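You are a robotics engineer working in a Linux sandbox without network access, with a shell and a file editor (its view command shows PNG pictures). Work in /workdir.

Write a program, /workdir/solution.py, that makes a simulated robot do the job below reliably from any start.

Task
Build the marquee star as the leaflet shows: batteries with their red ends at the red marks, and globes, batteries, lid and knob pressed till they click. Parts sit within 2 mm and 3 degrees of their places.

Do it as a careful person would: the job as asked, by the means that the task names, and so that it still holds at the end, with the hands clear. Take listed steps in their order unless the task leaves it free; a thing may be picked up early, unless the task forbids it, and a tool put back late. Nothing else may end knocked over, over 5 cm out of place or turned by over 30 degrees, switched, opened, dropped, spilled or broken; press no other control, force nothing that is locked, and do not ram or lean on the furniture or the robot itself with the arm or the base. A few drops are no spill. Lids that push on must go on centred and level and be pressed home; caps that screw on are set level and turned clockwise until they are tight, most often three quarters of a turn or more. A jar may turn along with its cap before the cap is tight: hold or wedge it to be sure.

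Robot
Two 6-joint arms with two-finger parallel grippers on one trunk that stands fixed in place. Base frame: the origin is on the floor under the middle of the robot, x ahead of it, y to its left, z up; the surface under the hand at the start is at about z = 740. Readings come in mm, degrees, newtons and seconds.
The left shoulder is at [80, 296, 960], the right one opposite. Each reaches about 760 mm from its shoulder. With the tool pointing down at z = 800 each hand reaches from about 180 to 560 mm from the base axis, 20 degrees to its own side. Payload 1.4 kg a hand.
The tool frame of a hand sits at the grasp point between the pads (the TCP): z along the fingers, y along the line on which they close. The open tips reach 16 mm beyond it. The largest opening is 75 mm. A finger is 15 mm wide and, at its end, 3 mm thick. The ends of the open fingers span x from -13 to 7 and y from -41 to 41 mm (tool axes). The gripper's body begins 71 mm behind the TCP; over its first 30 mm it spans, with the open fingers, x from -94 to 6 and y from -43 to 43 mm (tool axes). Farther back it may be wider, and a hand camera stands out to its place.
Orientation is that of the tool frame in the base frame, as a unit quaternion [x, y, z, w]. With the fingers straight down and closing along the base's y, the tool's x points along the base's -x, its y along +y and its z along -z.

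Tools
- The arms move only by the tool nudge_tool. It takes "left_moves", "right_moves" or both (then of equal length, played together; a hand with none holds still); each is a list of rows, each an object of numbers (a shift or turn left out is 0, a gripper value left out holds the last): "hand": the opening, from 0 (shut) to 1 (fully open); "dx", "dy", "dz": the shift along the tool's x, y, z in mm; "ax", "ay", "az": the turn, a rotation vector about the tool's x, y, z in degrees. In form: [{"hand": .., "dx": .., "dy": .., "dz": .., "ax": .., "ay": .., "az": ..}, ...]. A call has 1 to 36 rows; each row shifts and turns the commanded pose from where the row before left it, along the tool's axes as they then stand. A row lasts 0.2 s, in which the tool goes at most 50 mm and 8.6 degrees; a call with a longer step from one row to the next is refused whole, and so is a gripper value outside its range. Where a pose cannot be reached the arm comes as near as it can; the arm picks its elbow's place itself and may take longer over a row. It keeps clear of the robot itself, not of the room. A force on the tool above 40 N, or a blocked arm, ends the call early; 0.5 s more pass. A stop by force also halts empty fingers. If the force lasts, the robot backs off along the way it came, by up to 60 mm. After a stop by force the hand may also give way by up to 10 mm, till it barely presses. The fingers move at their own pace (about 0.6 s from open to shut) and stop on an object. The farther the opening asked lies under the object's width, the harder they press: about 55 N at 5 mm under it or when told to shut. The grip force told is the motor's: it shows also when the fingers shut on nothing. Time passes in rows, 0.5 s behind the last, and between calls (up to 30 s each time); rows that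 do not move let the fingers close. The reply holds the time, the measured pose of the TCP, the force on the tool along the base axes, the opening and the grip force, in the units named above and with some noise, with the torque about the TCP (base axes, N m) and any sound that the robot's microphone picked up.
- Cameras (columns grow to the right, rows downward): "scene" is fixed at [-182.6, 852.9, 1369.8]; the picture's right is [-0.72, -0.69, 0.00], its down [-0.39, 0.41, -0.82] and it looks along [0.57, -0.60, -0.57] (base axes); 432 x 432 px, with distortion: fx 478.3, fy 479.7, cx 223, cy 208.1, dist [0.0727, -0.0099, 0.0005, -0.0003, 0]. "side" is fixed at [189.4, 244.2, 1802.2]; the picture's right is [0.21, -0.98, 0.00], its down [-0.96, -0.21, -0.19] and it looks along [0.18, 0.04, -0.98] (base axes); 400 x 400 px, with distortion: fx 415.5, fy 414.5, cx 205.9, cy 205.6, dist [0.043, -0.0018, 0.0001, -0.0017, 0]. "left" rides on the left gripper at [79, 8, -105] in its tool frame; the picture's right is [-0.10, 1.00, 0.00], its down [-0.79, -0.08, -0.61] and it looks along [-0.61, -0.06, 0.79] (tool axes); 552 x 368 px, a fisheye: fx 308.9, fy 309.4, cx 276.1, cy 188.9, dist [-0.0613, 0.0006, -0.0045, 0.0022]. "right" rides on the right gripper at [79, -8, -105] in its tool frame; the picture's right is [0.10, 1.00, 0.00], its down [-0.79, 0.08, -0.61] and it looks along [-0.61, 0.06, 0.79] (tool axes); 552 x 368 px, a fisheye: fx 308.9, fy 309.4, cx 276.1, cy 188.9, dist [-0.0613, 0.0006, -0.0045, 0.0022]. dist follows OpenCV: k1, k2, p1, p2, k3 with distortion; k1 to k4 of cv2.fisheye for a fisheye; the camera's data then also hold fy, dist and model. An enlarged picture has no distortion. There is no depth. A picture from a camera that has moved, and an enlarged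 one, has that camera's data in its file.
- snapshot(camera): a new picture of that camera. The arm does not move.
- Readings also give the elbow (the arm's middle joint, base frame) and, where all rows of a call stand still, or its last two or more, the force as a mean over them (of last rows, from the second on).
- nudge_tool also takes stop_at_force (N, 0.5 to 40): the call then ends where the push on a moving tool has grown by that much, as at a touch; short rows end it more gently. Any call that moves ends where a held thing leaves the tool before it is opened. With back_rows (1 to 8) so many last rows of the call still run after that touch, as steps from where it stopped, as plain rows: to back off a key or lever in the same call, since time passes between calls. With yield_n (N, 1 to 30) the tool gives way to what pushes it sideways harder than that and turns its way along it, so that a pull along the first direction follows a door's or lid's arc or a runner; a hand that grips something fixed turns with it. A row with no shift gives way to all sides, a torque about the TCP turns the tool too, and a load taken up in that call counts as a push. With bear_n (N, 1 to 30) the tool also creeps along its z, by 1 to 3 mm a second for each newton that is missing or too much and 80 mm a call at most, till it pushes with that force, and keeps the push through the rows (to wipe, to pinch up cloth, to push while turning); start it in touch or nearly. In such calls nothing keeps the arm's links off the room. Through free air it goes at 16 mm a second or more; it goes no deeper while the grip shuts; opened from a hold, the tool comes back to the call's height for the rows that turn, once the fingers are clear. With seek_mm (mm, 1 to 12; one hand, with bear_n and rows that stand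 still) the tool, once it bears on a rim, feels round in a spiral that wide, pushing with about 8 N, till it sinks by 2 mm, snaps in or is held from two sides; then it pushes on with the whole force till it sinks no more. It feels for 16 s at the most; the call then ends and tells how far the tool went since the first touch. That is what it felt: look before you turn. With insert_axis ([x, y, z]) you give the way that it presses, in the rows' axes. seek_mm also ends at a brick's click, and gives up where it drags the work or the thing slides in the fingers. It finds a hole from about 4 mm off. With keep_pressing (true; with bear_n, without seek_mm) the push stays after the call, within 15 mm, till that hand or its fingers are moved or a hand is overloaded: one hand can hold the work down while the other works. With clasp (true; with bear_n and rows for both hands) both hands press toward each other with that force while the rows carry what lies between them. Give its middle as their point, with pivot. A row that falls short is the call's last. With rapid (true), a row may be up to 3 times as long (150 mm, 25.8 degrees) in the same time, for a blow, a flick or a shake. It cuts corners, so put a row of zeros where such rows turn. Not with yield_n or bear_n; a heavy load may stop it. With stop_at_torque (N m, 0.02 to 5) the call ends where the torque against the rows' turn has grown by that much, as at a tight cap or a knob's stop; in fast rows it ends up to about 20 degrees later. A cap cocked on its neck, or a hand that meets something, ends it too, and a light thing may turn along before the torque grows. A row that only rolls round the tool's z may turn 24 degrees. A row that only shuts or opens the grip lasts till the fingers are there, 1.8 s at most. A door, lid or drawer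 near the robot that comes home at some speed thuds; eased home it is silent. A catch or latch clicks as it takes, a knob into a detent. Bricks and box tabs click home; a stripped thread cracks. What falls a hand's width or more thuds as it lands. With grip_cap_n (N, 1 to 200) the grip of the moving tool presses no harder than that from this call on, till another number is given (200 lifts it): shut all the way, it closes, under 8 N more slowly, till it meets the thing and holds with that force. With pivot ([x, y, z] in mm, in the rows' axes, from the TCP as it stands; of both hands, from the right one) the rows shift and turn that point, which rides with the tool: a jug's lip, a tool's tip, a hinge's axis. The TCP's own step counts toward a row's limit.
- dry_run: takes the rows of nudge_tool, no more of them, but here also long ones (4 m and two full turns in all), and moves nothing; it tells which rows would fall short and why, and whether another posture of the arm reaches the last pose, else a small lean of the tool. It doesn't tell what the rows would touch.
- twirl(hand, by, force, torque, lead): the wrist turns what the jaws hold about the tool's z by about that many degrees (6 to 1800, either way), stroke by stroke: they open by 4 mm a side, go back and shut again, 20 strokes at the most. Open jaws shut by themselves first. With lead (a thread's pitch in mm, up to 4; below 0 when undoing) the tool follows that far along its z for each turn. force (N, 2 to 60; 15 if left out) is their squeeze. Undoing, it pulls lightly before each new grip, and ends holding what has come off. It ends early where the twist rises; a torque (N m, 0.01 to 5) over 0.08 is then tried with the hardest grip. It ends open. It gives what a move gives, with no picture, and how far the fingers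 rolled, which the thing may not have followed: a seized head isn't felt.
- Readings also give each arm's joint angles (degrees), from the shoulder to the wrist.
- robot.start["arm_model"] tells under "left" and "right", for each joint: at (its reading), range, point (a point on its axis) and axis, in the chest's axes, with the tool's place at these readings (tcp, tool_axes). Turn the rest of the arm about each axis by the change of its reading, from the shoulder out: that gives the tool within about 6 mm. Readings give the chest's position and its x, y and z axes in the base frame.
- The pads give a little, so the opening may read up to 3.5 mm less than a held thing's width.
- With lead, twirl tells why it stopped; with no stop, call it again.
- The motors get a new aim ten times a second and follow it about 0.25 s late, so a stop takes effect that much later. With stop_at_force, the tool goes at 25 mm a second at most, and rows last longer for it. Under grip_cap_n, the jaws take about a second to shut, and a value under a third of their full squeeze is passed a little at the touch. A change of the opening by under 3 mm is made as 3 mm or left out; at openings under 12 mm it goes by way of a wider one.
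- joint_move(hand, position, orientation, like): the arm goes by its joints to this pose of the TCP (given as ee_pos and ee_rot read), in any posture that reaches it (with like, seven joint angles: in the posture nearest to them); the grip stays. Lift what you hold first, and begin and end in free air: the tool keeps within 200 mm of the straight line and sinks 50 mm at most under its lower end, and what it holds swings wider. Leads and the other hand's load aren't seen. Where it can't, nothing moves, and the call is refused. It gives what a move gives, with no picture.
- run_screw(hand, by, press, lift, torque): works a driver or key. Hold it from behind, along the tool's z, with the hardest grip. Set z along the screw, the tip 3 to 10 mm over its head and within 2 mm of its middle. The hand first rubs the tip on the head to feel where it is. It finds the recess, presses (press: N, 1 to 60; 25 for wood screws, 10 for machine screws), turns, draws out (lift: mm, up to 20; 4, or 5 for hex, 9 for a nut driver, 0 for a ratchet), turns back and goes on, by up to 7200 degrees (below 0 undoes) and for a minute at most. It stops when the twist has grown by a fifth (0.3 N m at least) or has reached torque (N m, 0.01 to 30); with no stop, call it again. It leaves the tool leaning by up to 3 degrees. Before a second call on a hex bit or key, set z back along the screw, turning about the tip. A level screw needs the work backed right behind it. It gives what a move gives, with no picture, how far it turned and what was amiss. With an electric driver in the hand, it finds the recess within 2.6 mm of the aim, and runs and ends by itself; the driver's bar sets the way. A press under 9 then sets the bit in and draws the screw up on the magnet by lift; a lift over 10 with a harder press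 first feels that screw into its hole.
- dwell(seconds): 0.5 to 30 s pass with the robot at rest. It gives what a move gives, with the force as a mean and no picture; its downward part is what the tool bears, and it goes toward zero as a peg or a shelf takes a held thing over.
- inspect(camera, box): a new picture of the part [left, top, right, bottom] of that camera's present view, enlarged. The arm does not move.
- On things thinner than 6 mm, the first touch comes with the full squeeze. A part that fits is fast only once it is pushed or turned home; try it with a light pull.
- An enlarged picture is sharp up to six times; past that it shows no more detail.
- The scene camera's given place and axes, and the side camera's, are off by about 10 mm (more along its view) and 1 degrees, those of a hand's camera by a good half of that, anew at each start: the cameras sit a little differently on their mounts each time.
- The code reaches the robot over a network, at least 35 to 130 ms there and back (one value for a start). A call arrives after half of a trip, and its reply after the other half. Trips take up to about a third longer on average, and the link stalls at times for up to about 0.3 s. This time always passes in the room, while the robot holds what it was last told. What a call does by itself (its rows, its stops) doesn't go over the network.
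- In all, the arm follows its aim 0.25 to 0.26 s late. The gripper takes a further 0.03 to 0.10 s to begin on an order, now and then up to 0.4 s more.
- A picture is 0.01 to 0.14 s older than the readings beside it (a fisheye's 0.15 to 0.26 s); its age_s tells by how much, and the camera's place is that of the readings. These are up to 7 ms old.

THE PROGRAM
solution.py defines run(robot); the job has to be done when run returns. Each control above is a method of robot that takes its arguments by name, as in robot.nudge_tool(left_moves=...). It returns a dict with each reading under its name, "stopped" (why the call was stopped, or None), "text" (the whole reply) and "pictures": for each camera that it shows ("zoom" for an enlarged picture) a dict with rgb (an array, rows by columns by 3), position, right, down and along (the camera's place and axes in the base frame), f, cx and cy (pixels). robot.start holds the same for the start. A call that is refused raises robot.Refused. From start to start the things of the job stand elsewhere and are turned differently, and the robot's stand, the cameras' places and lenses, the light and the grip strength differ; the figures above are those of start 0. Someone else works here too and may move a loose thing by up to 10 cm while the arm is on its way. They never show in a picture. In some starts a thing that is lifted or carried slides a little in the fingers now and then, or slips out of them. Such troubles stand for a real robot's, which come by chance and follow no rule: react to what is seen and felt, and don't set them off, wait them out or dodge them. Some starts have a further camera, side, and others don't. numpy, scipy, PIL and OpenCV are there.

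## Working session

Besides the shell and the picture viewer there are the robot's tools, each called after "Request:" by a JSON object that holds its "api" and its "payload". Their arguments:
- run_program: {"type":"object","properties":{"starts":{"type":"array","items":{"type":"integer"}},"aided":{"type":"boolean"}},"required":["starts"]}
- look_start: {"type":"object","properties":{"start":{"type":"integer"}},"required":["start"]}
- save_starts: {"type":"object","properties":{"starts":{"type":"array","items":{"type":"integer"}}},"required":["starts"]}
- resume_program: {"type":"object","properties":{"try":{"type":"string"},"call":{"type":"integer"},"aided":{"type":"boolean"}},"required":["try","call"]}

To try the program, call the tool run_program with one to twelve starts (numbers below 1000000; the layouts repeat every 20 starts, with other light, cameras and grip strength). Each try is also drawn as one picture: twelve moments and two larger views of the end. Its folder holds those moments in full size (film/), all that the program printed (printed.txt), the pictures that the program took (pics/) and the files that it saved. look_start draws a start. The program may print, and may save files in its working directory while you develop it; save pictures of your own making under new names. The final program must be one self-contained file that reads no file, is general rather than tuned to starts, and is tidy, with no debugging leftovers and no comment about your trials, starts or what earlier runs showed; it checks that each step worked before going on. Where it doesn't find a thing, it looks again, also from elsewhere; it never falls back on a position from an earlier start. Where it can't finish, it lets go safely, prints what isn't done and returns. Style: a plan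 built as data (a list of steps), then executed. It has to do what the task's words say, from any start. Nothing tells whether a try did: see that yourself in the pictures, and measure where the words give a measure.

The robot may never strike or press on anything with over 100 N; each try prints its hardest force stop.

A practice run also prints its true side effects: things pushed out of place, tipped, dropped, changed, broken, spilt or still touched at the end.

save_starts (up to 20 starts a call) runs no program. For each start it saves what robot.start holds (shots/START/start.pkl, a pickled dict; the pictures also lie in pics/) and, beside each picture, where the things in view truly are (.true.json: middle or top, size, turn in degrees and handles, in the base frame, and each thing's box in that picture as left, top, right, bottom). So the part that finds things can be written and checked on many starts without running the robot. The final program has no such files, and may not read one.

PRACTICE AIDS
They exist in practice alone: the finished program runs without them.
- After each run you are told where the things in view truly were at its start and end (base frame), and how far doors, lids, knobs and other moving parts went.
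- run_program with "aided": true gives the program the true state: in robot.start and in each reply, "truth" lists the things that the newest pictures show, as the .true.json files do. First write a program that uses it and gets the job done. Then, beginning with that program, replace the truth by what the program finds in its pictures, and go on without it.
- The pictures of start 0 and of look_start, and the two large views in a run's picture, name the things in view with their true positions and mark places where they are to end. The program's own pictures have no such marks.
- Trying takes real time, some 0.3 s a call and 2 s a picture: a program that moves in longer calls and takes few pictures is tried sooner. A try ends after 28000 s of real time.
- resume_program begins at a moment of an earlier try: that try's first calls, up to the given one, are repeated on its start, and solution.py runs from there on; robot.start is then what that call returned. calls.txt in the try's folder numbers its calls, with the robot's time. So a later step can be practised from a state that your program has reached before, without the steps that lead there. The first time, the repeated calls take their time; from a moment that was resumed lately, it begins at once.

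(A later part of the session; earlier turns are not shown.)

```bash
cd /workdir && ls && wc -l dev/*.py && cat dev/m9*.py
```

```text
build.py
ca.py
cal1.pkl
cal2.pkl
cb.py
cc.py
cd.py
dev
dev_bak1
dev_bak2
dev_bak3
dev_bak4
dev_bak5
ed.py
fm.py
ins.py
lg.sh
mont.py
off.py
off_old.py
pics
runs
shots
solution.py
start0
survey.py
t.py
tb.py
tc.py
te.py
te2.py
te3.py
tg.py
tj.py
tp.py
tplan.py
tq.py
tr.sh
tt.py
v
    86 dev/base.py
    14 dev/e1.py
    24 dev/e2.py
    28 dev/e3.py
    27 dev/e4.py
    42 dev/e5.py
    31 dev/e6.py
    52 dev/harness.py
   102 dev/m1_geom.py
    80 dev/m2_solids.py
   298 dev/m3_vision.py
   136 dev/m4_models.py
    60 dev/m5_kin.py
   241 dev/m6_world.py
   222 dev/m7_arm.py
   324 dev/m8_look.py
   390 dev/m9_build.py
    36 dev/shapes0.py
    24 dev/shapes1.py
    13 dev/x1.py
    28 dev/x2.py
    12 dev/x3.py
    27 dev/x4.py
    28 dev/x5.py
    16 dev/x6.py
  2341 total


# ----------------------------------------------------------------------------
# Handling the parts
# ----------------------------------------------------------------------------

PRESSES = (4, 8, 13, 18, 23)
GUESSES = ((-0.4, 0), (-1.3, 0), (0.8, 0), (-0.4, 1.3), (-0.4, -1.3), (-2.3, 0), (1.9, 0))  # along and across the sight


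def aligned(kind, tool, held, goal):
    """The tool pose nearest to a given one at which a part, so held, lies at its goal."""
    R = (tool @ held)[:3, :3]
    R = swing(R[:, 2], goal[:3, 2]) @ R
    if kind.period:
        spin = heading(goal[:3, :3].T @ R[:, 0])
        R = goal[:3, :3] @ rz(spin - wrap(spin, kind.period))
    return pose(goal[:3, 3], R) @ inv(held)


def close(A, B, within):
    return max(norm(A[:3, 3] - B[:3, 3]), turn_between(A, B)) < within


def describe(fit, guess):
    return f'share {fit.share:.2f} length {fit.length:.0f} off {untwist(inv(guess) @ fit.place)}'


class Builder(Bench):
    def move_board(self, place):
        self.board.place = place
        for thing in self.seated():
            thing.place = place @ thing.seat

    def forget(self, thing):
        if thing is not self.board:
            self.things.remove(thing)
        self.lost.append(thing)

    def hover(self, arm, tool, width=None):
        if not close(raised(tool, HOVER), arm.tool, 60):
            arm.trim = 0.0
        self.use(arm).approach(raised(tool, HOVER), 9, self.ground(), width)

    def fit_board(self, arm):
        """Fit the backboard with all that is on it: where it was, or else anywhere near."""
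        solids = BOARD.solids + [solid.moved(thing.seat) for thing in self.seated() for solid in thing.kind.solids]
        guess, own = levelled(self.board.place, TABLE), [self.board, *self.seated()]
        shot = arm.picture(around(apply(guess, BOARD_MARKS), 15))
        fit = self.fit(arm, shot, solids, guess, [6, 6, 3, 0.7, 0.7, 2], 6, own)
        note(f'board {describe(fit, guess)}', fit=fit)
        if fit.share < 0.72 and fit.length > 150:
            shot = arm.picture()
            places = [guess] + [place for _, place in scan(*shot, solids, 360, TABLE, 'table', hand_mask(arm), 4)]
            wide = max((self.fit(arm, shot, solids, place, [20, 20, 3, 0.7, 0.7, 8], 20, own) for place in places
                        if norm(place[:3, 3] - guess[:3, 3]) < 150), key=lambda fit: fit.support)
            note(f'board widely {describe(wide, guess)}', fit=wide)
            if wide.share > max(fit.share + 0.1, 0.7) and wide.length > 300:
                shot = arm.picture(around(apply(wide.place, BOARD_MARKS), 15))
                fit = self.fit(arm, shot, solids, wide.place, [4, 4, 3, 0.7, 0.7, 2], 4, own)
        return fit

    def sight_board(self, arm):
        fit = self.fit_board(arm)
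        if fit.length > 150:
            if fit.share < 0.6:
                self.forget(self.board)
                raise Trouble('the backboard is not where it was')
            self.move_board(fit.place)

    def find_board(self):
        for arm, rank in itertools.product(self.arms, (0, 15)):
            joints = lookouts(arm, self.ground())
            seen = sights(arm, joints, around(apply(self.board.place, BOARD_MARKS), 60)).mean(1)
            self.use(arm).travel(joints[np.argsort(-seen)[rank]], self.ground(), OPEN)
            fit = self.fit_board(arm)
            if fit.share > 0.65 and fit.length > 400:
                return self.move_board(fit.place)
        raise Trouble('the backboard is not in sight')

    def find_lost(self):
        """Look for each lost thing from where the hands are, then round where it was last, then everywhere."""
        while self.lost:
            thing = self.lost.pop()
            if thing is self.board:
                self.find_board()
                continue
            arm = min(self.arms, key=lambda arm: norm(arm.tool[:3, 3] - thing.position))
            self.examine(arm, [thing.kind])
            self.search([thing.kind], thing.position[:2], (60, 60), 3)
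            self.search([thing.kind], thing.position[:2], (200, 250), 5)

    def sight_part(self, arm, part, reach):
        """A part can only lie at certain heights; what it seems to lie off from them is the arm's error."""
        view, _ = arm.picture(around(apply(part.place, part.kind.points), reach + 6))
        guess = part.place
        for _ in range(2):
            fit = self.fit_resting(arm, (view, arm.camera), part.kind, guess, reach, [part])
            error = 0.0 if self.on_board(fit.place[:3, 3]) else self.level(part.kind, fit.place) - fit.place[2, 3]
            note(f'sight {part.kind.name} {describe(fit, part.place)} at {fit.place[:3, 3]} axis {fit.place[:3, 2]} error {error:.1f} hue {fit.hue_miss:.2f}', fit=fit)
            if fit.share < 0.5 or abs(arm.trim + error) > 10:
                break
            arm.trim, guess, reach = arm.trim + error, raised(fit.place, error), 3
            fit.place = guess
            if abs(error) < 2.5:
                break
        if not convincing(part.kind, fit, expected=True):
            self.forget(part)
            raise Trouble(f'the {part.kind.name} is not where it was')
        part.place, part.necks = fit.place, fit.necks

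    def sight_load(self, arm, again=False):
        """See how the part sits in the fingers.

        Its distance from the camera is hard to see. Where it doesn't stand out, it is taken to sit as it did.
        """
        part, _ = arm.load
        kind, guess = part.kind, part.place
        shot = arm.picture(around(apply(guess, kind.points), 10))
        axes = swing(arm.tool[:3, 2], guess[:3, 3] - arm.camera[:3, 3]) @ arm.tool[:3, :3]
        spread = [1, 0.6, 0.3, 1, 2, 1] if again and kind.small else [1.5, 0.6, 1.5, 2, 5, 2]
        fit = self.fit(arm, shot, kind.solids, guess, spread, 5, [part], axes)
        note(f'held {kind.name} {describe(fit, guess)} in tool {(inv(arm.tool) @ fit.place)[:3, 3]}', fit=fit)
        if fit.share < 0.65:
            pads = arm.tool @ pose([0, 0, 11])
            slipped = max((self.fit(arm, shot, kind.solids, raised(pads @ pose(R=ry(angle)) @ inv(pads) @ guess, -drop),
                                    [4, 1, 3, 4, 12, 4], 6, [part], axes) for angle in (-20, 0, 20) for drop in (0, 6)),
                          key=lambda fit: fit.support)
            note(f'slipped? {describe(slipped, guess)}', fit=slipped)
            fit = slipped if slipped.share > max(fit.share + 0.15, 0.68) else fit
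        if fit.share > 0.5:
            part.place, arm.load = fit.place, (part, inv(fit.place) @ arm.tool)

    def pick(self, part, leg):
        """Tells whether the part was taken; it is not if a close look calls for another plan."""
        arm, kind, take = leg.arm, part.kind, leg.take
        for reach in (9, 4, 4):
            self.hover(arm, take, leg.width + 25)
            self.sight_part(arm, part, reach)
            planned, take = take, aligned(kind, take, inv(leg.grasp), part.place)
            cost = strain(arm, take, leg.width + SLACK, Ground([t for t in self.things if t is not part]), leg.spare - 1)
            note(f'take changes by {untwist(inv(planned) @ take)} cost {cost:.1f}')
            if np.isinf(cost) or turn_between(leg.take, take) > 25:
                return False
            if close(planned, take, 9):
                break
        arm.settle(take, HOVER, 1.5, (0, 0, 12), leg.width + SLACK, again=12)
        grasp = inv(part.place) @ arm.tool @ pose([0, (inv(arm.tool) @ take)[1, 3], 0])
        arm.grip(0)
        note(f'gripped width {arm.width} for {leg.width} miss {arm.miss(take)} force {arm.force}')
        if abs(arm.width + 1 - leg.width) > 3.5 or arm.width < EMPTY:
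            raise Trouble(f'the fingers did not get hold of the {kind.name}')
        arm.load, part.origin = (part, grasp), arm.tool
        arm.plumb(HOVER)
        note(f'lifted width {arm.width} force {arm.force}')
        return True

    def let_go(self, arm):
        arm.load = None
        arm.grip(arm.width + 1.5 + SLACK)
        arm.plumb(HOVER)

    def lower(self, arm, put):
        """From above a tool pose, bring the part down till it rests on something, and let it go."""
        part, grasp = arm.load
        point = inv(grasp)[:3, 3]
        arm.settle(raised(put, 7), HOVER - 7, 2.5, point, tries=2, limit=np.inf)
        arm.touch()
        note(f'set down miss {arm.miss(put, point)} force {arm.force}')
        self.let_go(arm)
        if part.kind in GLOBES:
            if part.place[2, 2] > 0.9:
                part.place = pose(part.position - NECK_END * (part.place[:3, 2] - UP))
            part.necks = 10 * np.exp(16 * (AXES @ part.place[:3, 2] - 1))
        if not self.on_board(part.position):
            part.place[2, 3] = self.level(part.kind, part.place)

    def set_down(self, leg):
        """Leave the part on its way, turned as nearly as can be as the next leg needs it."""
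        arm, goal = leg.arm, leg.put @ inv(leg.grasp)
        self.hover(arm, leg.put)
        self.sight_load(arm)
        part, held = arm.load[0], inv(arm.load[1])
        change = untwist(inv(leg.put) @ aligned(part.kind, leg.put, held, goal))
        options = [pose(goal[:3, 3], leg.put[:3, :3] @ turn(share * change[3:])) @ pose(-held[:3, 3])
                   for share in (1, 0.7, 0.35, 0)]
        costs = strain(arm, np.array(options), leg.width + SLACK, self.ground())
        note(f'set-down changes by {change} costs {costs} tilt {angle_between(goal[:3, 2], UP):.0f}')
        self.lower(arm, options[np.argmin(np.minimum(costs, 99) + [3.1, 4, 5, 3 + 3 * np.isfinite(costs).any()])])

    def line_up(self, leg, step, put, attempt):
        """Bring the part to just above where it goes in. Gives the tool's pose at the seat, and the part's foot.

        The farther the arm reaches, the more it drifts outward on its way down, so it aims short by as much.
        """
        arm, kind, clear = leg.arm, step.kind, step.kind.entry + 4
        out, away = ((put[:3, 3] - origin) * [1, 1, 0] for origin in (SHOULDERS[arm.name], apply(put, SIGHT_LINE[0])))
        lead = rz(heading(away)) @ [*GUESSES[attempt], 0] - unit(out) * np.clip((norm(out) - 330) / 230, -0.3, 1)
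        for look in range(4):
            self.sight_load(arm, look > 0)
            held = inv(arm.load[1])
            planned, put = put, aligned(kind, put, held, shifted(self.board.place @ step.seat, lead))
            foot = apply(held, [0, 0, kind.points[:, 2].min()])
            cost = strain(arm, raised(put, step.loose), leg.width + SLACK, self.ground())
            note(f'put changes by {untwist(inv(planned) @ put)} cost {cost:.1f} miss {arm.miss(put, foot)} turn {turn_between(arm.tool, put):.1f} lead {lead}')
            if np.isinf(cost) and not close(leg.put, put, 7):
                raise Trouble(f'the {kind.name} sits awkwardly in the hand')
            if look and norm(arm.miss(put, foot)[:2]) < 0.5 + 0.3 * look and turn_between(arm.tool, put) < 1.5:
                break
            arm.settle(raised(put, clear), 8 if look or attempt else HOVER - clear, 0.7, foot, limit=6)
        return put, foot

    def insert(self, leg, step):
        """Bring the part home; if it comes to rest on a rim, lift it and aim anew."""
        arm, put, kind, clicks = leg.arm, leg.put, step.kind, leg.arm.clicks
        self.hover(arm, put)
        for attempt in range(len(GUESSES)):
            self.sight_board(arm)
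            put, foot = self.line_up(leg, step, put, attempt)
            arm.plumb(step.loose - arm.miss(put, foot)[2] - 4 * (not kind.small))
            note(f'down miss {arm.miss(put, foot)} force {arm.force}')
            if step.loose:
                return
            arm.press(foot, PRESSES[:4 + attempt if step.clicks else 1], apply(put, foot)[2] + 0.65 * kind.entry)
            height = arm.miss(put, foot)[2]
            note(f'relaxed miss {arm.miss(put, foot)} force {arm.force}')
            if arm.clicks > clicks or (not step.clicks and (height < 0.45 * kind.entry or attempt > 1)):
                return
            arm.plumb(kind.entry + 10 - height)
        raise Trouble(f'the {kind.name} does not go in')

    def sight_seat(self, arm, part, step, height=0.0):
        """Look at a part that was just let go. Gives how far it lies from its seat, across and in height."""
        arm.approach(arm.tool, 9, width=OPEN)
        self.sight_board(arm)
        seat = aligned(part.kind, part.place, np.eye(4), self.board.place @ step.seat)
        guess, across = raised(seat, height), 1.5 if part.kind.small else 3
        shot = arm.picture(around(apply(guess, part.kind.points), 14))
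        fit = self.fit(arm, shot, part.kind.solids, guess, [across, across, 4, 4, 4, 4], 6, [part])
        note(f'check {part.kind.name} {describe(fit, seat)}', fit=fit)
        if fit.share < 0.5:
            self.forget(part)
            raise Trouble(f'the {part.kind.name} is not at its seat')
        part.place, off = fit.place, inv(seat) @ fit.place
        return norm(off[:2, 3]), (apply(off, part.kind.points) - part.kind.points)[:, 2].max()

    def push_home(self, arm, part, step):
        """Press a battery that lies on its clips down with the shut fingertips."""
        across, _ = self.sight_seat(arm, part, step, step.loose)
        if across > 5:
            raise Trouble('the battery lies beside its slot')
        top, tips = pose(apply(part.place, [0, 0, 7.1]), arm.tool[:3, :3]) @ pose([0, 0, -16]), (0, 0, 16)
        arm.settle(raised(top, 4), HOVER - 4, 1, tips, 0)
        arm.plumb(-6)
        arm.press(tips, PRESSES[1:4])
        arm.plumb(HOVER)

    def finish(self, leg, step):
        arm, (part, _) = leg.arm, leg.arm.load
        clicks = arm.clicks
        try:
            self.insert(leg, step)
        except Trouble:
            if arm.clicks == clicks:
                raise
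        self.let_go(arm)
        if step.loose and arm.clicks == clicks:
            self.push_home(arm, part, step)
        if step.clicks and arm.clicks > clicks:
            part.seat = aligned(part.kind, inv(self.board.place) @ part.place, np.eye(4), step.seat)
            self.move_board(self.board.place)
            return
        across, height = self.sight_seat(arm, part, step)
        if across > 2 or height > (2 if step.clicks else 4):
            raise Trouble(f'the {part.kind.name} lies {across:.1f} mm beside and {height:.1f} mm above its seat')
        part.seat = levelled(inv(self.board.place) @ part.place, step.seat[2, 3])

    def clear_hands(self):
        """After trouble: put back what is still held, and get the hands up."""
        for arm in self.arms:
            if arm.load and arm.width < EMPTY:
                self.forget(arm.load[0])
                arm.load = None
            low = self.ground().gaps(arm.tool[None], hand_points(arm.width), (10,))[0][0] < 18
            if low and not arm.load:
                self.let_go(arm)
            elif arm.load:
                arm.plumb(HOVER * (0.2 + 0.8 * low))
                self.hover(arm, arm.load[0].origin)
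                self.lower(arm, arm.load[0].origin)

    def advance(self, step):
        """Carry a part one leg of its way. Tells whether the step is done."""
        self.clear_hands()
        self.find_lost()
        if not self.loose(step.kind):
            self.search([step.kind], self.board.position[:2], (220, 450), 10)
        if not self.loose(step.kind):
            raise Trouble(f'no {step.kind.name} is in sight')
        seat, parts = raised(self.board.place @ step.seat, step.loose), self.loose(step.kind)
        parts = [part for part in parts if self.on_board(part.position)] or parts
        for spare in (1, 0.3, -1):
            legs = {part: first_leg(self.arms, self.things, part, seat, spare) for part in parts}
            part = min(legs, key=lambda part: legs[part].cost)
            leg = legs[part]
            if np.isfinite(leg.cost):
                break
        note(f'LEG {step.title}: {leg.arm.name} cost {leg.cost:.1f} last {leg.last} w {leg.width} take {leg.take[:3, 3]} z {leg.take[:3, 2]} put {leg.put[:3, 3]} z {leg.put[:3, 2]}')
        if not np.isfinite(leg.cost):
            self.forget(part)
            raise Blocked(f'no hand can get at the {step.kind.name}')
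        if step.kind is LINER:
            self.hover(leg.arm, leg.put, OPEN)
            self.sight_board(leg.arm)
        leg.arm.failures.append(leg.take)
        if not self.pick(part, leg):
            return False
        leg.arm.failures[-1] = leg.put
        if leg.last:
            self.finish(leg, step)
        else:
            self.set_down(leg)
        leg.arm.failures.pop()
        return leg.last

    def carry_out(self, steps):
        """Do one of some steps whose order is free, the first if it can be done. Gives that step."""
        for _ in range(20):
            try:
                if self.advance(steps[0]):
                    return steps[0]
            except Trouble as trouble:
                print(f'{steps[0].title}: {trouble}')
                if isinstance(trouble, Blocked):
                    steps = steps[1:] + steps[:1]
        raise Trouble('it takes too many tries')

    def withdraw(self):
        for _ in range(3):
            try:
                self.clear_hands()
                return self.use(None)
            except Trouble as trouble:
                print(f'withdrawing: {trouble}')


# ----------------------------------------------------------------------------
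# The plan, in the leaflet's order. Seats are given in the backboard's frame
# ----------------------------------------------------------------------------

@dataclass(eq=False)
class Step:
    """Within a stage the order is free. A part with a loose height is let go that high above its seat, and then
    pushed home with the fingertips."""
    stage: int
    title: str
    kind: Kind
    seat: np.ndarray
    clicks: bool = True
    loose: float = 0.0


PLAN = [
    Step(1, 'glitter liner over the sockets', LINER, pose([0, 0, 11.4]), clicks=False),
    Step(2, 'rim round the liner', RIM, pose([0, 0, 5]), clicks=False),
    Step(3, 'white globe at the top', WHITE_GLOBE, pose([*SOCKETS[0], 31.5])),
    Step(3, 'pink globe on the left', PINK_GLOBE, pose([*SOCKETS[1], 31.5])),
    Step(3, 'pink globe on the right', PINK_GLOBE, pose([*SOCKETS[2], 31.5])),
    Step(3, 'white globe at the lower left', WHITE_GLOBE, pose([*SOCKETS[3], 31.5])),
    Step(3, 'white globe at the lower right', WHITE_GLOBE, pose([*SOCKETS[4], 31.5])),
    Step(4, 'middle battery', BATTERY, pose([*SLOTS[1], 14.5]), loose=8),
    Step(4, 'upper battery', BATTERY, pose([*SLOTS[0], 14.5]), loose=8),
    Step(4, 'lower battery', BATTERY, pose([*SLOTS[2], 14.5]), loose=8),
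    Step(5, 'battery lid', LID, pose([*SLOTS[1], 16])),
    Step(6, 'dimmer knob', KNOB, pose([*SHAFT, 11.2])),
]


def run(robot):
    builder, to_do = Builder(robot), list(PLAN)
    try:
        builder.survey()
        while to_do:
            step = builder.carry_out([step for step in to_do if step.stage == to_do[0].stage])
            to_do.remove(step)
            print(f'done: {step.title}')
    except Trouble as trouble:
        print(f'stopped, because {trouble}')
        print('not done: ' + ', '.join(step.title for step in to_do))
    builder.withdraw()
```

```bash
cd /workdir && cat dev/m1*.py dev/m2*.py dev/m3*.py dev/m4*.py
```

```text
import contextlib
import functools
import itertools
import re
from dataclasses import dataclass

import cv2
import numpy as np
from scipy.optimize import least_squares
from scipy.spatial import ConvexHull
from scipy.spatial.transform import Rotation

# ----------------------------------------------------------------------------
# Poses (4 x 4 matrices, mm) and turns (degrees)
# ----------------------------------------------------------------------------

UP = np.array([0.0, 0.0, 1.0])
DOWN = np.diag([-1.0, 1.0, -1.0])


def turn(vector):
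    return cv2.Rodrigues(np.radians(np.array(vector, float)))[0]


def turn_vector(R):
    return np.degrees(Rotation.from_matrix(R).as_rotvec())


def rx(angle):
    return turn([angle, 0, 0])


def ry(angle):
    return turn([0, angle, 0])


def rz(angle):
    return turn([0, 0, angle])


def pose(position=(0, 0, 0), R=np.eye(3)):
    T = np.eye(4)
    T[:3, :3], T[:3, 3] = R, position
    return T


def inv(T):
    return pose(-T[:3, :3].T @ T[:3, 3], T[:3, :3].T)


def apply(T, points):
    return np.asarray(points, float) @ T[:3, :3].T + T[:3, 3]


def shifted(T, shift):
    T = T.copy()
    T[..., :3, 3] += shift
    return T


def twist(x):
    """The pose that shifts by x[:3] and turns by x[3:]."""
    return pose(x[:3], turn(x[3:6]))


def untwist(T):
    return np.r_[T[:3, 3], turn_vector(T[:3, :3])]


def norm(v):
    return float(np.linalg.norm(v))


def unit(v):
    return np.asarray(v, float) / (norm(v) + 1e-12)


def angle_between(a, b):
    return float(np.degrees(np.arccos(np.clip(unit(a) @ unit(b), -1, 1))))


def turn_between(A, B):
    return norm(turn_vector(A[:3, :3].T @ B[:3, :3]))


def swing(a, b):
    """The shortest turn that takes direction a to direction b."""
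    return turn(unit(np.cross(a, b)) * angle_between(a, b))


def heading(v):
    return float(np.degrees(np.arctan2(v[1], v[0])))


def wrap(angle, period=360.0):
    return (angle + period / 2) % period - period / 2


def polar(radius, angle):
    return radius * np.array([np.cos(np.radians(angle)), np.sin(np.radians(angle))])


# ----------------------------------------------------------------------------
# Convex solids, of which all things are modelled
# ----------------------------------------------------------------------------

PAINTS = {
    'black': (14, 13, 12), 'board': (150, 138, 121), 'table': (160, 141, 105), 'felt': (66, 62, 57),
    'wood': (165, 122, 65), 'gold': (140, 92, 18), 'teal': (28, 112, 88), 'pink': (170, 72, 84),
    'red': (150, 20, 14), 'white': (196, 181, 162), 'lamp': (180, 160, 105), 'steel': (70, 65, 55),
    'mint': (62, 125, 95), 'hand': (15, 14, 13), 'paper': (212, 198, 180),
}
SHADES = {'white': (-0.55, -0.55, -0.55), 'pink': (-1.5, -1.3, -1.35)}      # how tones change in the hand's shade


class Solid:
    """The convex hull of some points. Only a traced solid's outline is sought in pictures."""

    def __init__(self, points, paint, traced=True):
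        self.points, self.paint, self.traced = np.array(points, float), paint, traced
        self.planes = np.unique(ConvexHull(self.points).equations.round(6), axis=0)
        self.middle = (self.points.min(0) + self.points.max(0)) / 2
        self.radius = np.linalg.norm(self.points - self.middle, axis=1).max()

    def moved(self, place):
        return Solid(apply(place, self.points), self.paint, self.traced)

    def corners(self, eye):
        return self.points

    def depths(self, eyes, rays):
        """How far along each unit ray the solid begins; inf where it is missed."""
        slope = rays @ self.planes[:, :3].T
        t = -(eyes @ self.planes[:, :3].T + self.planes[:, 3]) / np.where(np.abs(slope) < 1e-9, 1e-9, slope)
        enter = np.where(slope <= -1e-9, t, -np.inf).max(-1)
        leave = np.where(slope > -1e-9, t, np.inf).min(-1)
        return np.where((enter < leave) & (enter > 0), enter, np.inf)


class Ball:
    def __init__(self, radius, paint, middle=np.zeros(3)):
        self.middle, self.radius, self.paint, self.traced = middle, radius, paint, True
        self.points = middle + radius * np.array([unit(p) for p in itertools.product((-1, 0, 1), repeat=3) if any(p)])

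    def moved(self, place):
        return Ball(self.radius, self.paint, apply(place, self.middle))

    def corners(self, eye):
        share = self.radius / norm(eye - self.middle)
        rim = np.c_[polar(self.radius * np.sqrt(max(1 - share ** 2, 0)), np.arange(0, 360, 3.0)).T,
                    np.full(120, self.radius * share)]
        return self.middle + rim @ swing(UP, eye - self.middle + 1e-6).T

    def depths(self, eyes, rays):
        to = self.middle - eyes
        along = (rays * to).sum(-1)
        square = along ** 2 - (to * to).sum(-1) + self.radius ** 2
        return np.where((square > 0) & (along > 0), along - np.sqrt(np.abs(square)), np.inf)


def prism(outline, bottom, top, paint, traced=True):
    return Solid([(x, y, z) for x, y in outline for z in (bottom, top)], paint, traced)


def block(xs, ys, zs, paint, traced=True):
    return Solid(list(itertools.product(xs, ys, zs)), paint, traced)


def lathe(profile, paint, place=np.eye(4), traced=True):
    """A round solid about z from (radius, height) pairs."""
    rings = [(*polar(r, a), z) for r, z in profile for a in np.arange(0, 360, 9.0)]
    return Solid(apply(place, rings), paint, traced)


def star(tip, notch, bottom, top, paint):
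    return [prism([(0, 0), polar(notch, a - 36), polar(tip, a), polar(notch, a + 36)], bottom, top, paint)
            for a in STAR_POINTS]


STAR_POINTS = (90, 162, 18, 234, 306)


# ----------------------------------------------------------------------------
# Pictures: the outlines of the models are fitted to the edges in them
# ----------------------------------------------------------------------------

class View:
    """A picture with its lens. Points are given in the camera's frame (right, down, along)."""

    def __init__(self, picture):
        self.image = np.asarray(picture['rgb'], np.float32)
        self.size = np.array(self.image.shape[1::-1])
        self.focal = np.array([picture['f'], picture.get('fy', picture['f'])])
        self.centre = np.array([picture['cx'], picture['cy']])
        self.fisheye = picture.get('model') == 'fisheye'
        self.bend = picture.get('dist', np.zeros(4))

    def stretch(self, angle):
        return angle * (1 + sum(k * angle ** (2 * i + 2) for i, k in enumerate(self.bend[:4])))

    def project(self, points):
        points = np.asarray(points, float)
        if self.fisheye:
            off = np.hypot(points[..., :1], points[..., 1:2]) + 1e-9
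            flat = points[..., :2] / off * self.stretch(np.minimum(np.arctan2(off, points[..., 2:]), 1.3))
        else:
            flat = points[..., :2] / np.maximum(points[..., 2:], 1e-3)
        return flat * self.focal + self.centre

    def rays(self, pixels):
        flat = (np.asarray(pixels, float) - self.centre) / self.focal
        off = np.hypot(flat[..., :1], flat[..., 1:]) + 1e-9
        table = np.linspace(0, 1.3, 300)
        angle = np.interp(off, self.stretch(table), table) if self.fisheye else np.arctan(off)
        return np.concatenate([flat / off * np.sin(angle), np.cos(angle)], -1)

    def holds(self, pixels, margin=0.0):
        inside = ((pixels >= margin) & (pixels <= self.size - 1 - margin)).all(-1)
        return inside & (np.linalg.norm((pixels - self.centre) / self.focal, axis=-1) < 0.93 if self.fisheye else True)

    def colours(self, pixels):
        grid = pixels.astype(np.float32)
        return cv2.remap(self.image, grid[..., 0], grid[..., 1], cv2.INTER_LINEAR, borderMode=cv2.BORDER_REPLICATE)


def cast(bodies, rays):
    """For each ray, the number of the first solid met among all bodies' solids, or -1."""
    nearest, first, number = np.full(len(rays), np.inf), np.full(len(rays), -1), 0
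    for solids, place in bodies:
        eye, local = inv(place)[:3, 3], rays @ place[:3, :3]
        to = np.array([solid.middle for solid in solids]) - eye
        reached = (to @ local.T) ** 2 >= ((to * to).sum(1) - [solid.radius ** 2 for solid in solids])[:, None]
        for i in np.flatnonzero(reached.any(1)):
            near = np.flatnonzero(reached[i])
            depth = solids[i].depths(eye, local[near])
            closer = depth < nearest[near]
            nearest[near[closer]], first[near[closer]] = depth[closer], number + i
        number += len(solids)
    return first


def trace(view, solid, place, spacing):
    """Points along a solid's outline (its own frame), their pixels and the outward normals there."""
    corners = solid.corners(inv(place)[:3, 3])
    seen = apply(place, corners)
    if seen[:, 2].min() < 3:
        return np.zeros((0, 3)), np.zeros((0, 2)), np.zeros((0, 2))
    flat = seen[:, :2] / seen[:, 2:] * view.focal[0]
    ring = cv2.convexHull(flat.astype(np.float32), returnPoints=False)[:, 0]
    after = np.roll(ring, -1)
    lengths = np.linalg.norm(flat[after] - flat[ring], axis=1) + 1e-9
    ends = np.cumsum(lengths)
    count = int(np.clip(ends[-1] / spacing, 8, 600))
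    at = (np.arange(count) + 0.5) * ends[-1] / count
    side = np.searchsorted(ends, at)
    a, b = ring[side], after[side]
    share = 1 - (ends[side] - at) / lengths[side]
    share = share * seen[a, 2] / (share * seen[a, 2] + (1 - share) * seen[b, 2])
    points = corners[a] + share[:, None] * (corners[b] - corners[a])
    pixels = view.project(apply(place, points))
    tangent = view.project(apply(place, points + 1e-3 * (corners[b] - corners[a]))) - pixels
    normals = np.c_[tangent[:, 1], -tangent[:, 0]] / (np.linalg.norm(tangent, axis=1)[:, None] + 1e-15)
    keep = view.holds(pixels, 3)
    return points[keep], pixels[keep], normals[keep]


def tone(colours):
    return np.log(np.asarray(colours, np.float32) + 12)


def likeness(steps, expected):
    """How well steps of tone (last axis: the colours) match the expected one, from 0 to 1.

    The more two paints differ in hue, the less it counts which of them is lit more brightly.
    """
    light = expected.mean(-1, keepdims=True)
    hue = np.linalg.norm(expected - light, axis=-1, keepdims=True)
    dimming = 1 - np.clip(np.abs(light) / (2.5 * hue + 1e-6), 0.2, 1)
    steps, expected = steps - dimming * steps.mean(-1, keepdims=True), expected - dimming * light
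    size = np.linalg.norm(expected, axis=-1) + 1e-6
    agree = np.maximum((steps * expected).sum(-1), 0) / size
    strength = agree / size * (agree / (np.linalg.norm(steps, axis=-1) + 1e-6)) ** 3
    return strength / (strength + 0.35)


class Outline:
    """The visible edges of a model, each with the step of tone that is expected across it."""

    def __init__(self, view, solids, place, others=(), backdrop='table', spacing=4.0):
        traced = [(i, *trace(view, s, place, spacing)) for i, s in enumerate(solids) if s.traced]
        owner = np.concatenate([np.full(len(t[1]), t[0]) for t in traced])
        points, pixels, normals = (np.concatenate([t[k] for t in traced]) for k in (1, 2, 3))
        bodies = [(solids, place), *others]
        paints = np.array([s.paint for body, _ in bodies for s in body] + [backdrop])
        probes = pixels + np.array([-2.2, -0.3, 0.3, 2.2])[:, None, None] * normals
        deep, inner, outer, far = cast(bodies, view.rays(probes.reshape(-1, 2))).reshape(4, -1)
        tones = tone([PAINTS[p] for p in paints])
        steps = tones[inner] - tones[outer]
        keep = ((inner == owner) & (paints[deep] == paints[inner]) & (paints[far] == paints[outer])
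                & (np.linalg.norm(steps, axis=1) > 0.12))
        self.view, self.tones, self.steps = view, tones[owner[keep]], steps[keep]
        self.shaded = self.steps + np.array([SHADES.get(p, (0, 0, 0)) for p in paints])[inner[keep]]
        self.points, self.pixels, self.normals = points[keep], pixels[keep], normals[keep]

    def __len__(self):
        return len(self.points)

    def hue_miss(self):
        """How far the hue just inside the edges is from that of the paints."""
        off = tone(self.view.colours((self.pixels - 3 * self.normals)[None])[0]) - self.tones
        return norm(np.median(off - off.mean(1, keepdims=True), axis=0))

    def profiles(self, reach):
        """Colours across each edge, and how well each offset looks like the expected step."""
        offsets = np.arange(-reach - 4, reach + 5.0)
        across = self.pixels[:, None] + offsets[:, None] * self.normals[:, None]
        along = (self.normals[:, ::-1] * [1, -1])[:, None]
        colours = sum(self.view.colours(across + k * along) for k in (-1.5, 0, 1.5)) / 3
        t = tone(colours)
        steps = (t[:, 1:-7] + t[:, 2:-6] + t[:, 3:-5] - t[:, 5:-3] - t[:, 6:-2] - t[:, 7:-1]) / 3
        score = np.maximum(likeness(steps, self.steps[:, None]), likeness(steps, self.shaded[:, None]))
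        unrest = np.linalg.norm(t[:, 8:] - t[:, 6:-2], axis=-1) / (np.linalg.norm(steps, axis=-1) + 0.05)
        return colours, score / (1 + unrest ** 2) * self.view.holds(across[:, 4:-4], 1)

    def find(self, reach):
        """The offset of the best edge along each normal, to a fraction of a pixel, and its quality."""
        colours, score = self.profiles(reach)
        offsets, rows = np.arange(-reach, reach + 1.0), np.arange(len(self))
        peaks = (score >= np.roll(score, 1, 1)) & (score >= np.roll(score, -1, 1))
        best = np.argmax(score * peaks * np.exp(-0.5 * (offsets / (0.8 * reach)) ** 2), axis=1)
        near = colours[rows[:, None], best[:, None] + np.arange(1, 8)]
        rise = np.einsum('nlc,nc->nl', np.diff(near, axis=1), near[:, -2] - near[:, 1])
        rise = np.maximum(rise - 0.15 * rise.max(1, keepdims=True), 1e-9)
        return offsets[best] + rise @ np.arange(-2.5, 3) / rise.sum(1), score[rows, best]

    def best_shift(self, reach):
        """The shift of the whole outline, within reach pixels, that meets the most edges."""
        pace = max(1, reach // 24)
        score = self.profiles(int(1.5 * reach) + 1)[1]
        score = cv2.dilate(score.astype(np.float32), np.ones((1, 2 * max(pace, reach // 12) + 1)))
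        grid = np.arange(-reach, reach + 1, pace)
        shifts = np.stack(np.meshgrid(grid, grid), -1).reshape(-1, 2)
        columns = np.rint(self.normals @ shifts.T).astype(int) + score.shape[1] // 2
        total = np.take_along_axis(score, columns, 1).mean(0) * (1 - 0.1 * (shifts ** 2).sum(1) / reach ** 2)
        return shifts[np.argmax(total)]


class Fit:
    """A model's pose, found in a picture from a guess that may be off by reach (mm).

    spread says how far it may shift (mm) and turn (degrees) along the given axes. share is the part of the
    expected edges that the picture bears out, length how much edge there was to see (mm). Blur may swell
    or shrink the whole outline a little, which is the seventh unknown.
    """

    def __init__(self, view, camera, solids, guess, spread, others=(), reach=4.0, axes=np.eye(3)):
        self.place, self.share, self.length, self.support, self.hue_miss = guess, 0.0, 0.0, -np.inf, np.inf
        self.necks = np.zeros(1)
        back = inv(camera)
        others = [(body, back @ place) for body, place in others]
        outline = Outline(view, solids, back @ guess, others)
        if len(outline) < 10:
            return
        self.frame = pose(apply(guess, outline.points.mean(0)), axes)
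        before, after = back @ self.frame, inv(self.frame) @ guess
        middle = before[:3, 3]
        across = view.project(middle + swing(UP, middle).T[:2]) - view.project(middle)
        scale = np.sqrt(abs(np.linalg.det(across)))
        prior, x = np.diag(1 / np.r_[spread, 0.2 + 0.06 * scale] ** 2), np.zeros(7)
        reach = int(np.clip(reach * scale, 3, 160))
        if reach > 8:
            aim = view.rays(view.project(middle) + outline.best_shift(reach)) * norm(middle)
            x[:3] = before[:3, :3].T @ (aim - middle)
            reach = max(6, reach // 2)
        for reach in (reach, max(4, reach // 2), max(4, reach // 4), 3):
            outline = Outline(view, solids, before @ twist(x) @ after, others)
            if len(outline) < 10:
                return
            offsets, quality = outline.find(reach)
            targets = outline.pixels + offsets[:, None] * outline.normals
            worth = np.clip((quality - 0.15) / 0.4, 0, 1) * min(1.0, 60 / len(outline))

            def misses(x):
                pixels = view.project(apply(before @ twist(x) @ after, outline.points))
                return ((pixels - targets) * outline.normals).sum(1) + x[6]

            slopes = np.array([(misses(x + e) - misses(x - e)) / 0.02 for e in 0.01 * np.eye(7)]).T
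            for width in reach * np.array([0.6, 0.4, 0.3, 0.25]):
                miss = misses(x)
                weight = worth / (1 + (miss / width) ** 2) ** 2 / (0.3 + 0.08 * reach) ** 2
                stiffness = slopes.T @ (weight[:, None] * slopes) + prior
                x = x - np.linalg.solve(stiffness, slopes.T @ (weight * miss) + prior @ x)
        self.place, self.outline, self.targets = self.frame @ twist(x) @ after, outline, targets
        self.good = (np.abs(misses(x)) < max(1.3, 0.25 * scale)) & (quality > 0.2)
        self.share, self.length = float(self.good.mean()), 4.0 * len(outline) / scale
        self.support = (2 * self.share - 1) * self.length
        self.covariance, self.shot = np.linalg.inv(stiffness), (view, camera)
        self.hue_miss, self.swell = outline.hue_miss(), -x[6] / scale


def sharp_edges(view, blur):
    """For 16 directions, the steps of tone that are crisp. The soft edge of a shadow doesn't count."""
    fine, coarse = ([cv2.Sobel(cv2.GaussianBlur(tone(view.image), (0, 0), width), -1, *order, scale=blur / 3)
                     for order in ((1, 0), (0, 1))] for width in (blur, 3.5 * blur))
    dx, dy = (a - b for a, b in zip(fine, coarse))
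    crisp = np.linalg.norm(np.hypot(*fine), axis=-1) > np.linalg.norm(np.hypot(*coarse), axis=-1)
    size, maps = np.linalg.norm(np.hypot(dx, dy), axis=-1) + 1e-4, []
    for cos, sin in polar(1, np.arange(16) * 180 / 16).T.tolist():
        step = np.linalg.norm(dx * cos + dy * sin, axis=-1)
        maps.append(cv2.dilate(step * (step / size) ** 10 * crisp, disc(round(1.5 * blur))))
    return np.array(maps)


def neck_evidence(view, centre, axes):
    """For each way that the axis of a globe may point, how much of its neck's outline the picture shows (mm).

    A neck that points toward the camera must also show its dark bore.
    """
    sight, scale = unit(centre), norm(view.project(centre + swing(UP, centre)[:, 0]) - view.project(centre))
    across, facing = np.cross(axes, sight), axes @ sight
    across /= np.linalg.norm(across, axis=1)[:, None] + 1e-9
    frames = np.stack([-axes, across, np.cross(axes, across) * -np.sign(facing)[:, None]], 1)
    side = np.array([(depth, NECK, 0) for depth in np.arange(8, NECK_END, 1.5)])
    end = [(NECK_END, *polar(NECK, a)) for a in range(0, 181, 10)]
    points = centre + np.r_[side, end, side[::-1] * [1, -1, 1]] @ frames
    pixels, middles = view.project(points), (points[:, 1:] + points[:, :-1]) / 2
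    along = np.diff(pixels, axis=1)
    beyond = np.linalg.norm(np.cross(middles, sight), axis=-1) / (middles @ sight) * norm(centre) > BALL + 0.7
    turns = np.rint(np.arctan2(along[..., 0], -along[..., 1]) / np.pi * 16).astype(int) % 16
    columns, rows = np.clip((pixels[:, 1:] + pixels[:, :-1] + 1) // 2, 0, view.size - 1).astype(int).T
    step = sharp_edges(view, max(1.0, 0.2 * scale))[turns, rows.T, columns.T]
    outline = ((step / (step + 0.03) - 0.25) * np.linalg.norm(along, axis=-1) * beyond).sum(1) / scale
    face = centre + np.array([(NECK_END, *polar(r, a)) for r in (4, 7.4) for a in range(0, 360, 45)]) @ frames
    light = tone(view.colours(view.project(face))).mean(-1).reshape(-1, 2, 8)
    darker = np.clip(light[:, 1] - light[:, 0], -0.5, 0.5).mean(1)
    return outline + 30 * (darker - 0.2) * np.clip(4 * facing - 0.5, 0, 1)


def scan(view, camera, solids, period, floor, backdrop, hidden, count):
    """Likely poses of a model that lies level anywhere in the picture, by laying its plan over a plan view."""
    size = max(norm(s.middle[:2]) + s.radius for s in solids)
    cell = float(np.clip(size / 30, 1.3, 4.0))
    above = View({'rgb': np.zeros((1000, 1000, 3)), 'f': 1e4, 'cx': 500, 'cy': 500})
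    plan = Outline(above, solids, pose([0, 0, 5e3], rx(180)), backdrop=backdrop, spacing=max(4, size / 4))
    low = plan.points[:, 2] < plan.points[:, 2].min() + 25
    points, normals, steps = plan.points[low], plan.normals[low] * [1, -1], plan.steps[low]
    height = floor + points[:, 2].mean()

    corner = np.maximum(camera[:2, 3] - 520, WORKTOP[0])
    shape = ((np.minimum(camera[:2, 3] + 520, WORKTOP[1]) - corner) / cell).astype(int)
    ground = np.concatenate([corner + cell * np.moveaxis(np.indices(shape), 0, -1), np.full((*shape, 1), height)], -1)
    pixels = view.project(apply(inv(camera), ground))
    clear = view.holds(pixels, 2)
    clear[clear] = ~hidden[tuple(pixels[clear].astype(int).T[::-1])]
    if not clear.any():
        return []
    window = tuple(slice(i.min(), i.max() + 1) for i in np.nonzero(clear))
    ground, pixels, clear = ground[window], pixels[window], cv2.erode(clear[window].astype(np.uint8), np.ones((5, 5)))
    tones = cv2.GaussianBlur(tone(view.colours(pixels)), (0, 0), 1.2)
    slopes = [cv2.Sobel(tones, -1, *order, scale=0.45) for order in ((0, 1), (1, 0))]
    pad = int(size / cell) + 2
    expected, sort = np.unique(steps.round(3), axis=0, return_inverse=True)

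    @functools.cache
    def field(kind, eighth):
        dx, dy = polar(1, 22.5 * eighth).astype(np.float32)
        return np.pad(likeness(-dx * slopes[0] - dy * slopes[1], expected[kind]) * clear, pad)

    yaws = np.linspace(0, period, int(np.ceil(period / max(4, 170 * cell / size))), endpoint=False) if period else [0]
    scores = np.zeros((len(yaws), *clear.shape), np.float32)
    for score, yaw in zip(scores, yaws):
        R = rz(yaw)[:2, :2]
        for (i, j), normal, kind in zip(np.rint(points[:, :2] @ R.T / cell).astype(int) + pad, normals @ R.T, sort):
            score += field(kind, round(heading(normal) / 22.5) % 16)[i:i + len(clear), j:j + clear.shape[1]]
    best = scores.max(0) / len(points)
    peaks = np.argwhere((best >= cv2.dilate(best, np.ones((9, 9)))) & (best > 0.12))
    peaks = sorted(peaks, key=lambda p: -best[tuple(p)])[:count]
    return [(best[i, j], pose([*ground[i, j, :2], floor], rz(yaws[scores[:, i, j].argmax()]))) for i, j in peaks]


# ----------------------------------------------------------------------------
# The things of the job and the hand (mm)
# ----------------------------------------------------------------------------

TABLE = 740.0
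WORKTOP = np.array([[-60.0, -700.0], [850.0, 850.0]])
FELT = 6.0
SOCKETS = [polar(54, a) for a in STAR_POINTS]
SLOTS = [(-14, y) for y in (-109, -127, -145)]
SHAFT = (45.9, -126.8)
BALL, NECK, NECK_END = 12.3, 8.9, 17.6
CRADLES = [(-60, y) for y in (-99, -55, -11)]


def backboard():
    """x across the star, y toward its top point; the battery box lies below the star, its red marks toward +x."""
    solids = star(108.3, 57.4, 4.7, 5, 'board') + star(99.7, 52.9, 5, 11.4, 'board')
    solids += [prism([(-56, -70), (64, -70), (64, -155), (62.5, -158.4), (59, -159.8), (-51, -159.8), (-54.5, -158.4),
                      (-56, -155)], 4.7, 5, 'board'),
               block((-50, 50), (-71, -40), (4.7, 5), 'board')]
    for at in SOCKETS:
        solids += [lathe([(5.8, 11.4), (5.8, 19.8), (4.7, 21.8)], 'black', pose([*at, 0])),
                   lathe([(2.26, 21), (2.26, 24.2)], 'lamp', pose([*at, 0]))]
    xs, ys = np.array([-48.9, 20.9]), np.array([-155.2, -98.5])
    solids.append(block(xs, ys, (5, 7.6), 'black'))
    for end, inward in enumerate((1, -1)):
        solids += [block((xs[end], xs[end] + 8.9 * inward), ys, (5, 16), 'black'),
                   block(xs, (ys[end], ys[end] + 2.9 * inward), (5, 16), 'black'),
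                   block(xs, (-127 + 8 * inward, -127 + 10 * inward), (5, 14), 'black', False)]
    for _, y in SLOTS:
        solids += [block((-6.1, 6.2), (y - 5.2, y + 5.2), (7, 7.7), 'red'),
                   block((-19, -11), (y - 5, y + 5), (12.5, 12.8), 'black', False)]
        solids += [block((x - dx, x + dx), (y - dy, y + dy), (7, 7.75), 'white')
                   for x, dx, dy in ((0, 3.1, 0.6), (0, 0.6, 3.1), (-30.4, 3, 0.6))]
    return solids + [lathe([(7.9, 5), (7.9, 11.2)], 'black', pose([*SHAFT, 0])),
                     lathe([(3, 11), (3, 18), (2, 20)], 'black', pose([*SHAFT, 0]), False)]


def tray():
    """The inner walls lie in shade, so the dark felt seems to reach up to the top of the frame."""
    solids = [block((-124, 124), (-134, 134), (0, FELT), 'felt', False)]
    for k in (-1, 1):
        solids += [block((124 * k, 130 * k), (-140, 140), (11.9, 12), 'table'),
                   block((-130, 130), (134 * k, 140 * k), (11.9, 12), 'table'),
                   block((124 * k, 125 * k), (-134, 134), (FELT, 11.9), 'felt', False),
                   block((-124, 124), (134 * k, 135 * k), (FELT, 11.9), 'felt', False)]
    return solids


def holders():
    """The pegs for the globes and the cradles for the batteries, in their tray's frame."""
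    pegs = [lathe([(4.5, FELT), (4.5, 11)], 'felt', pose([x, y, 0]))
            for x, y in ((-70, 95), (0, 95), (70, 95), (-35, 40), (35, 40))]
    return pegs + [block((x + dx - 3, x + dx + 3), (y + 7.5 * k, y + 11.5 * k), (FELT, 18), 'wood')
                   for x, y in CRADLES for dx in (-14, 14) for k in (-1, 1)]


def stand():
    """The block on which the liner lies, in the middle of its tray."""
    return [block((-18, 18), (-18, 18), (FELT, 26), 'wood')]


def liner():
    holes = [lathe([(7.6, 2), (7.6, 2.55)], 'black', pose([*at, 0]), False) for at in SOCKETS]
    return star(99.4, 52.6, 0, 2.5, 'gold') + holes + [lathe([(12, 2.5), (12, 17), (10.8, 18.5)], 'pink')]


def rim():
    return [prism([polar(107.8, a), polar(57.3, a + k), polar(53.8, a + k), polar(101.3, a)], 0, 26, 'teal')
            for a in STAR_POINTS for k in (-36, 36)]


def globe(paint):
    return [Ball(BALL, paint), lathe([(NECK, -6), (NECK, -NECK_END)], paint)]


def battery():
    along = pose(R=ry(90))
    return [lathe([(7.1, -25), (7.1, 9.8)], 'white', along), lathe([(7.1, 9.8), (7.1, 23.5)], 'red', along),
            lathe([(2.6, 23.5), (2.6, 25)], 'steel', along, False)]


def lid():
    return [block((-35, 35), (-28.5, 28.5), (0, 8.3), 'black'), block((-13, 13), (-3, 3), (8, 18), 'black')]


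def knob():
    return [lathe([(9, 0), (9, 14.7), (7.7, 16)], 'pink')]


def leaflet():
    return [Solid([(x, y, z) for x in (-210, 210) for y, z in ((0, 0), (3, 0), (134, 265), (137, 265))], 'paper')]


def shirt():
    return [block((-92, 92), (-112, 112), (0, 42), 'mint')]


# The hand in the tool's frame, as sections: z, the ends in x and the ends in y (a finger's from its pad).
FINGER = [(16.1, -7.1, 6.5, -0.15, 2.3), (-5, -25.5, 6.5, 0.3, 6.2), (-30, -53, 6.5, 0, 16), (-44, -94, 6.5, 0, 25),
          (-65, -94, 6.5, 0, 25)]
PALM = [(-52, -94, 8, -45, 45), (-100, -94, 8, -45, 45)]
WRIST = [(-100, -88, 0, -44, 44), (-270, -88, 0, -44, 44)]
CAMERA = [(-96, 82, 92, -24, 24), (-117, 60, 109, -24, 24), (-140, 0, 92, -24, 24)]


def tapered(sections, side=1, traced=False):
    rings = [[(x, side * y, z) for x in (x0, x1) for y in (y0, y1)] for z, x0, x1, y0, y1 in sections]
    return [Solid(a + b, 'hand', traced and a is rings[0]) for a, b in zip(rings, rings[1:])]


def lattice(sections, spacing, side=1):
    """Points on the skin of a tapered body."""
    points = []
    for a, b in itertools.pairwise(np.array(sections, float)):
        for z, x0, x1, y0, y1 in np.linspace(a, b, int(np.abs(b - a).max() / spacing) + 2):
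            xs, ys = (np.linspace(u, v, int((v - u) / (2 * spacing)) + 2) for u, v in ((x0, x1), (y0, y1)))
            points += [(x, side * y, z) for x in xs for y in ys if x in (x0, x1) or y in (y0, y1)]
    return np.unique(points, axis=0)


FINGERS = {side: tapered(FINGER, side, True) for side in (-1, 1)}
FINGER_POINTS = {side: np.r_[lattice(FINGER[:2], 4, side), lattice(FINGER[1:4], 10, side)] for side in (-1, 1)}
BODY = tapered(PALM)
BODY_POINTS = np.r_[lattice(PALM, 25), lattice(WRIST, 45), lattice(CAMERA, 20)]
SIGHT_LINE = np.linspace([79, 0, -105], [12, 0, 20], 16)


def hand_bodies(tool, width):
    return [(FINGERS[side], tool @ pose([0, side * width / 2, 0])) for side in (-1, 1)] + [(BODY, tool)]


def hand_points(width):
    return np.concatenate([FINGER_POINTS[side] + [0, side * width / 2, 0] for side in (-1, 1)] + [BODY_POINTS])
```

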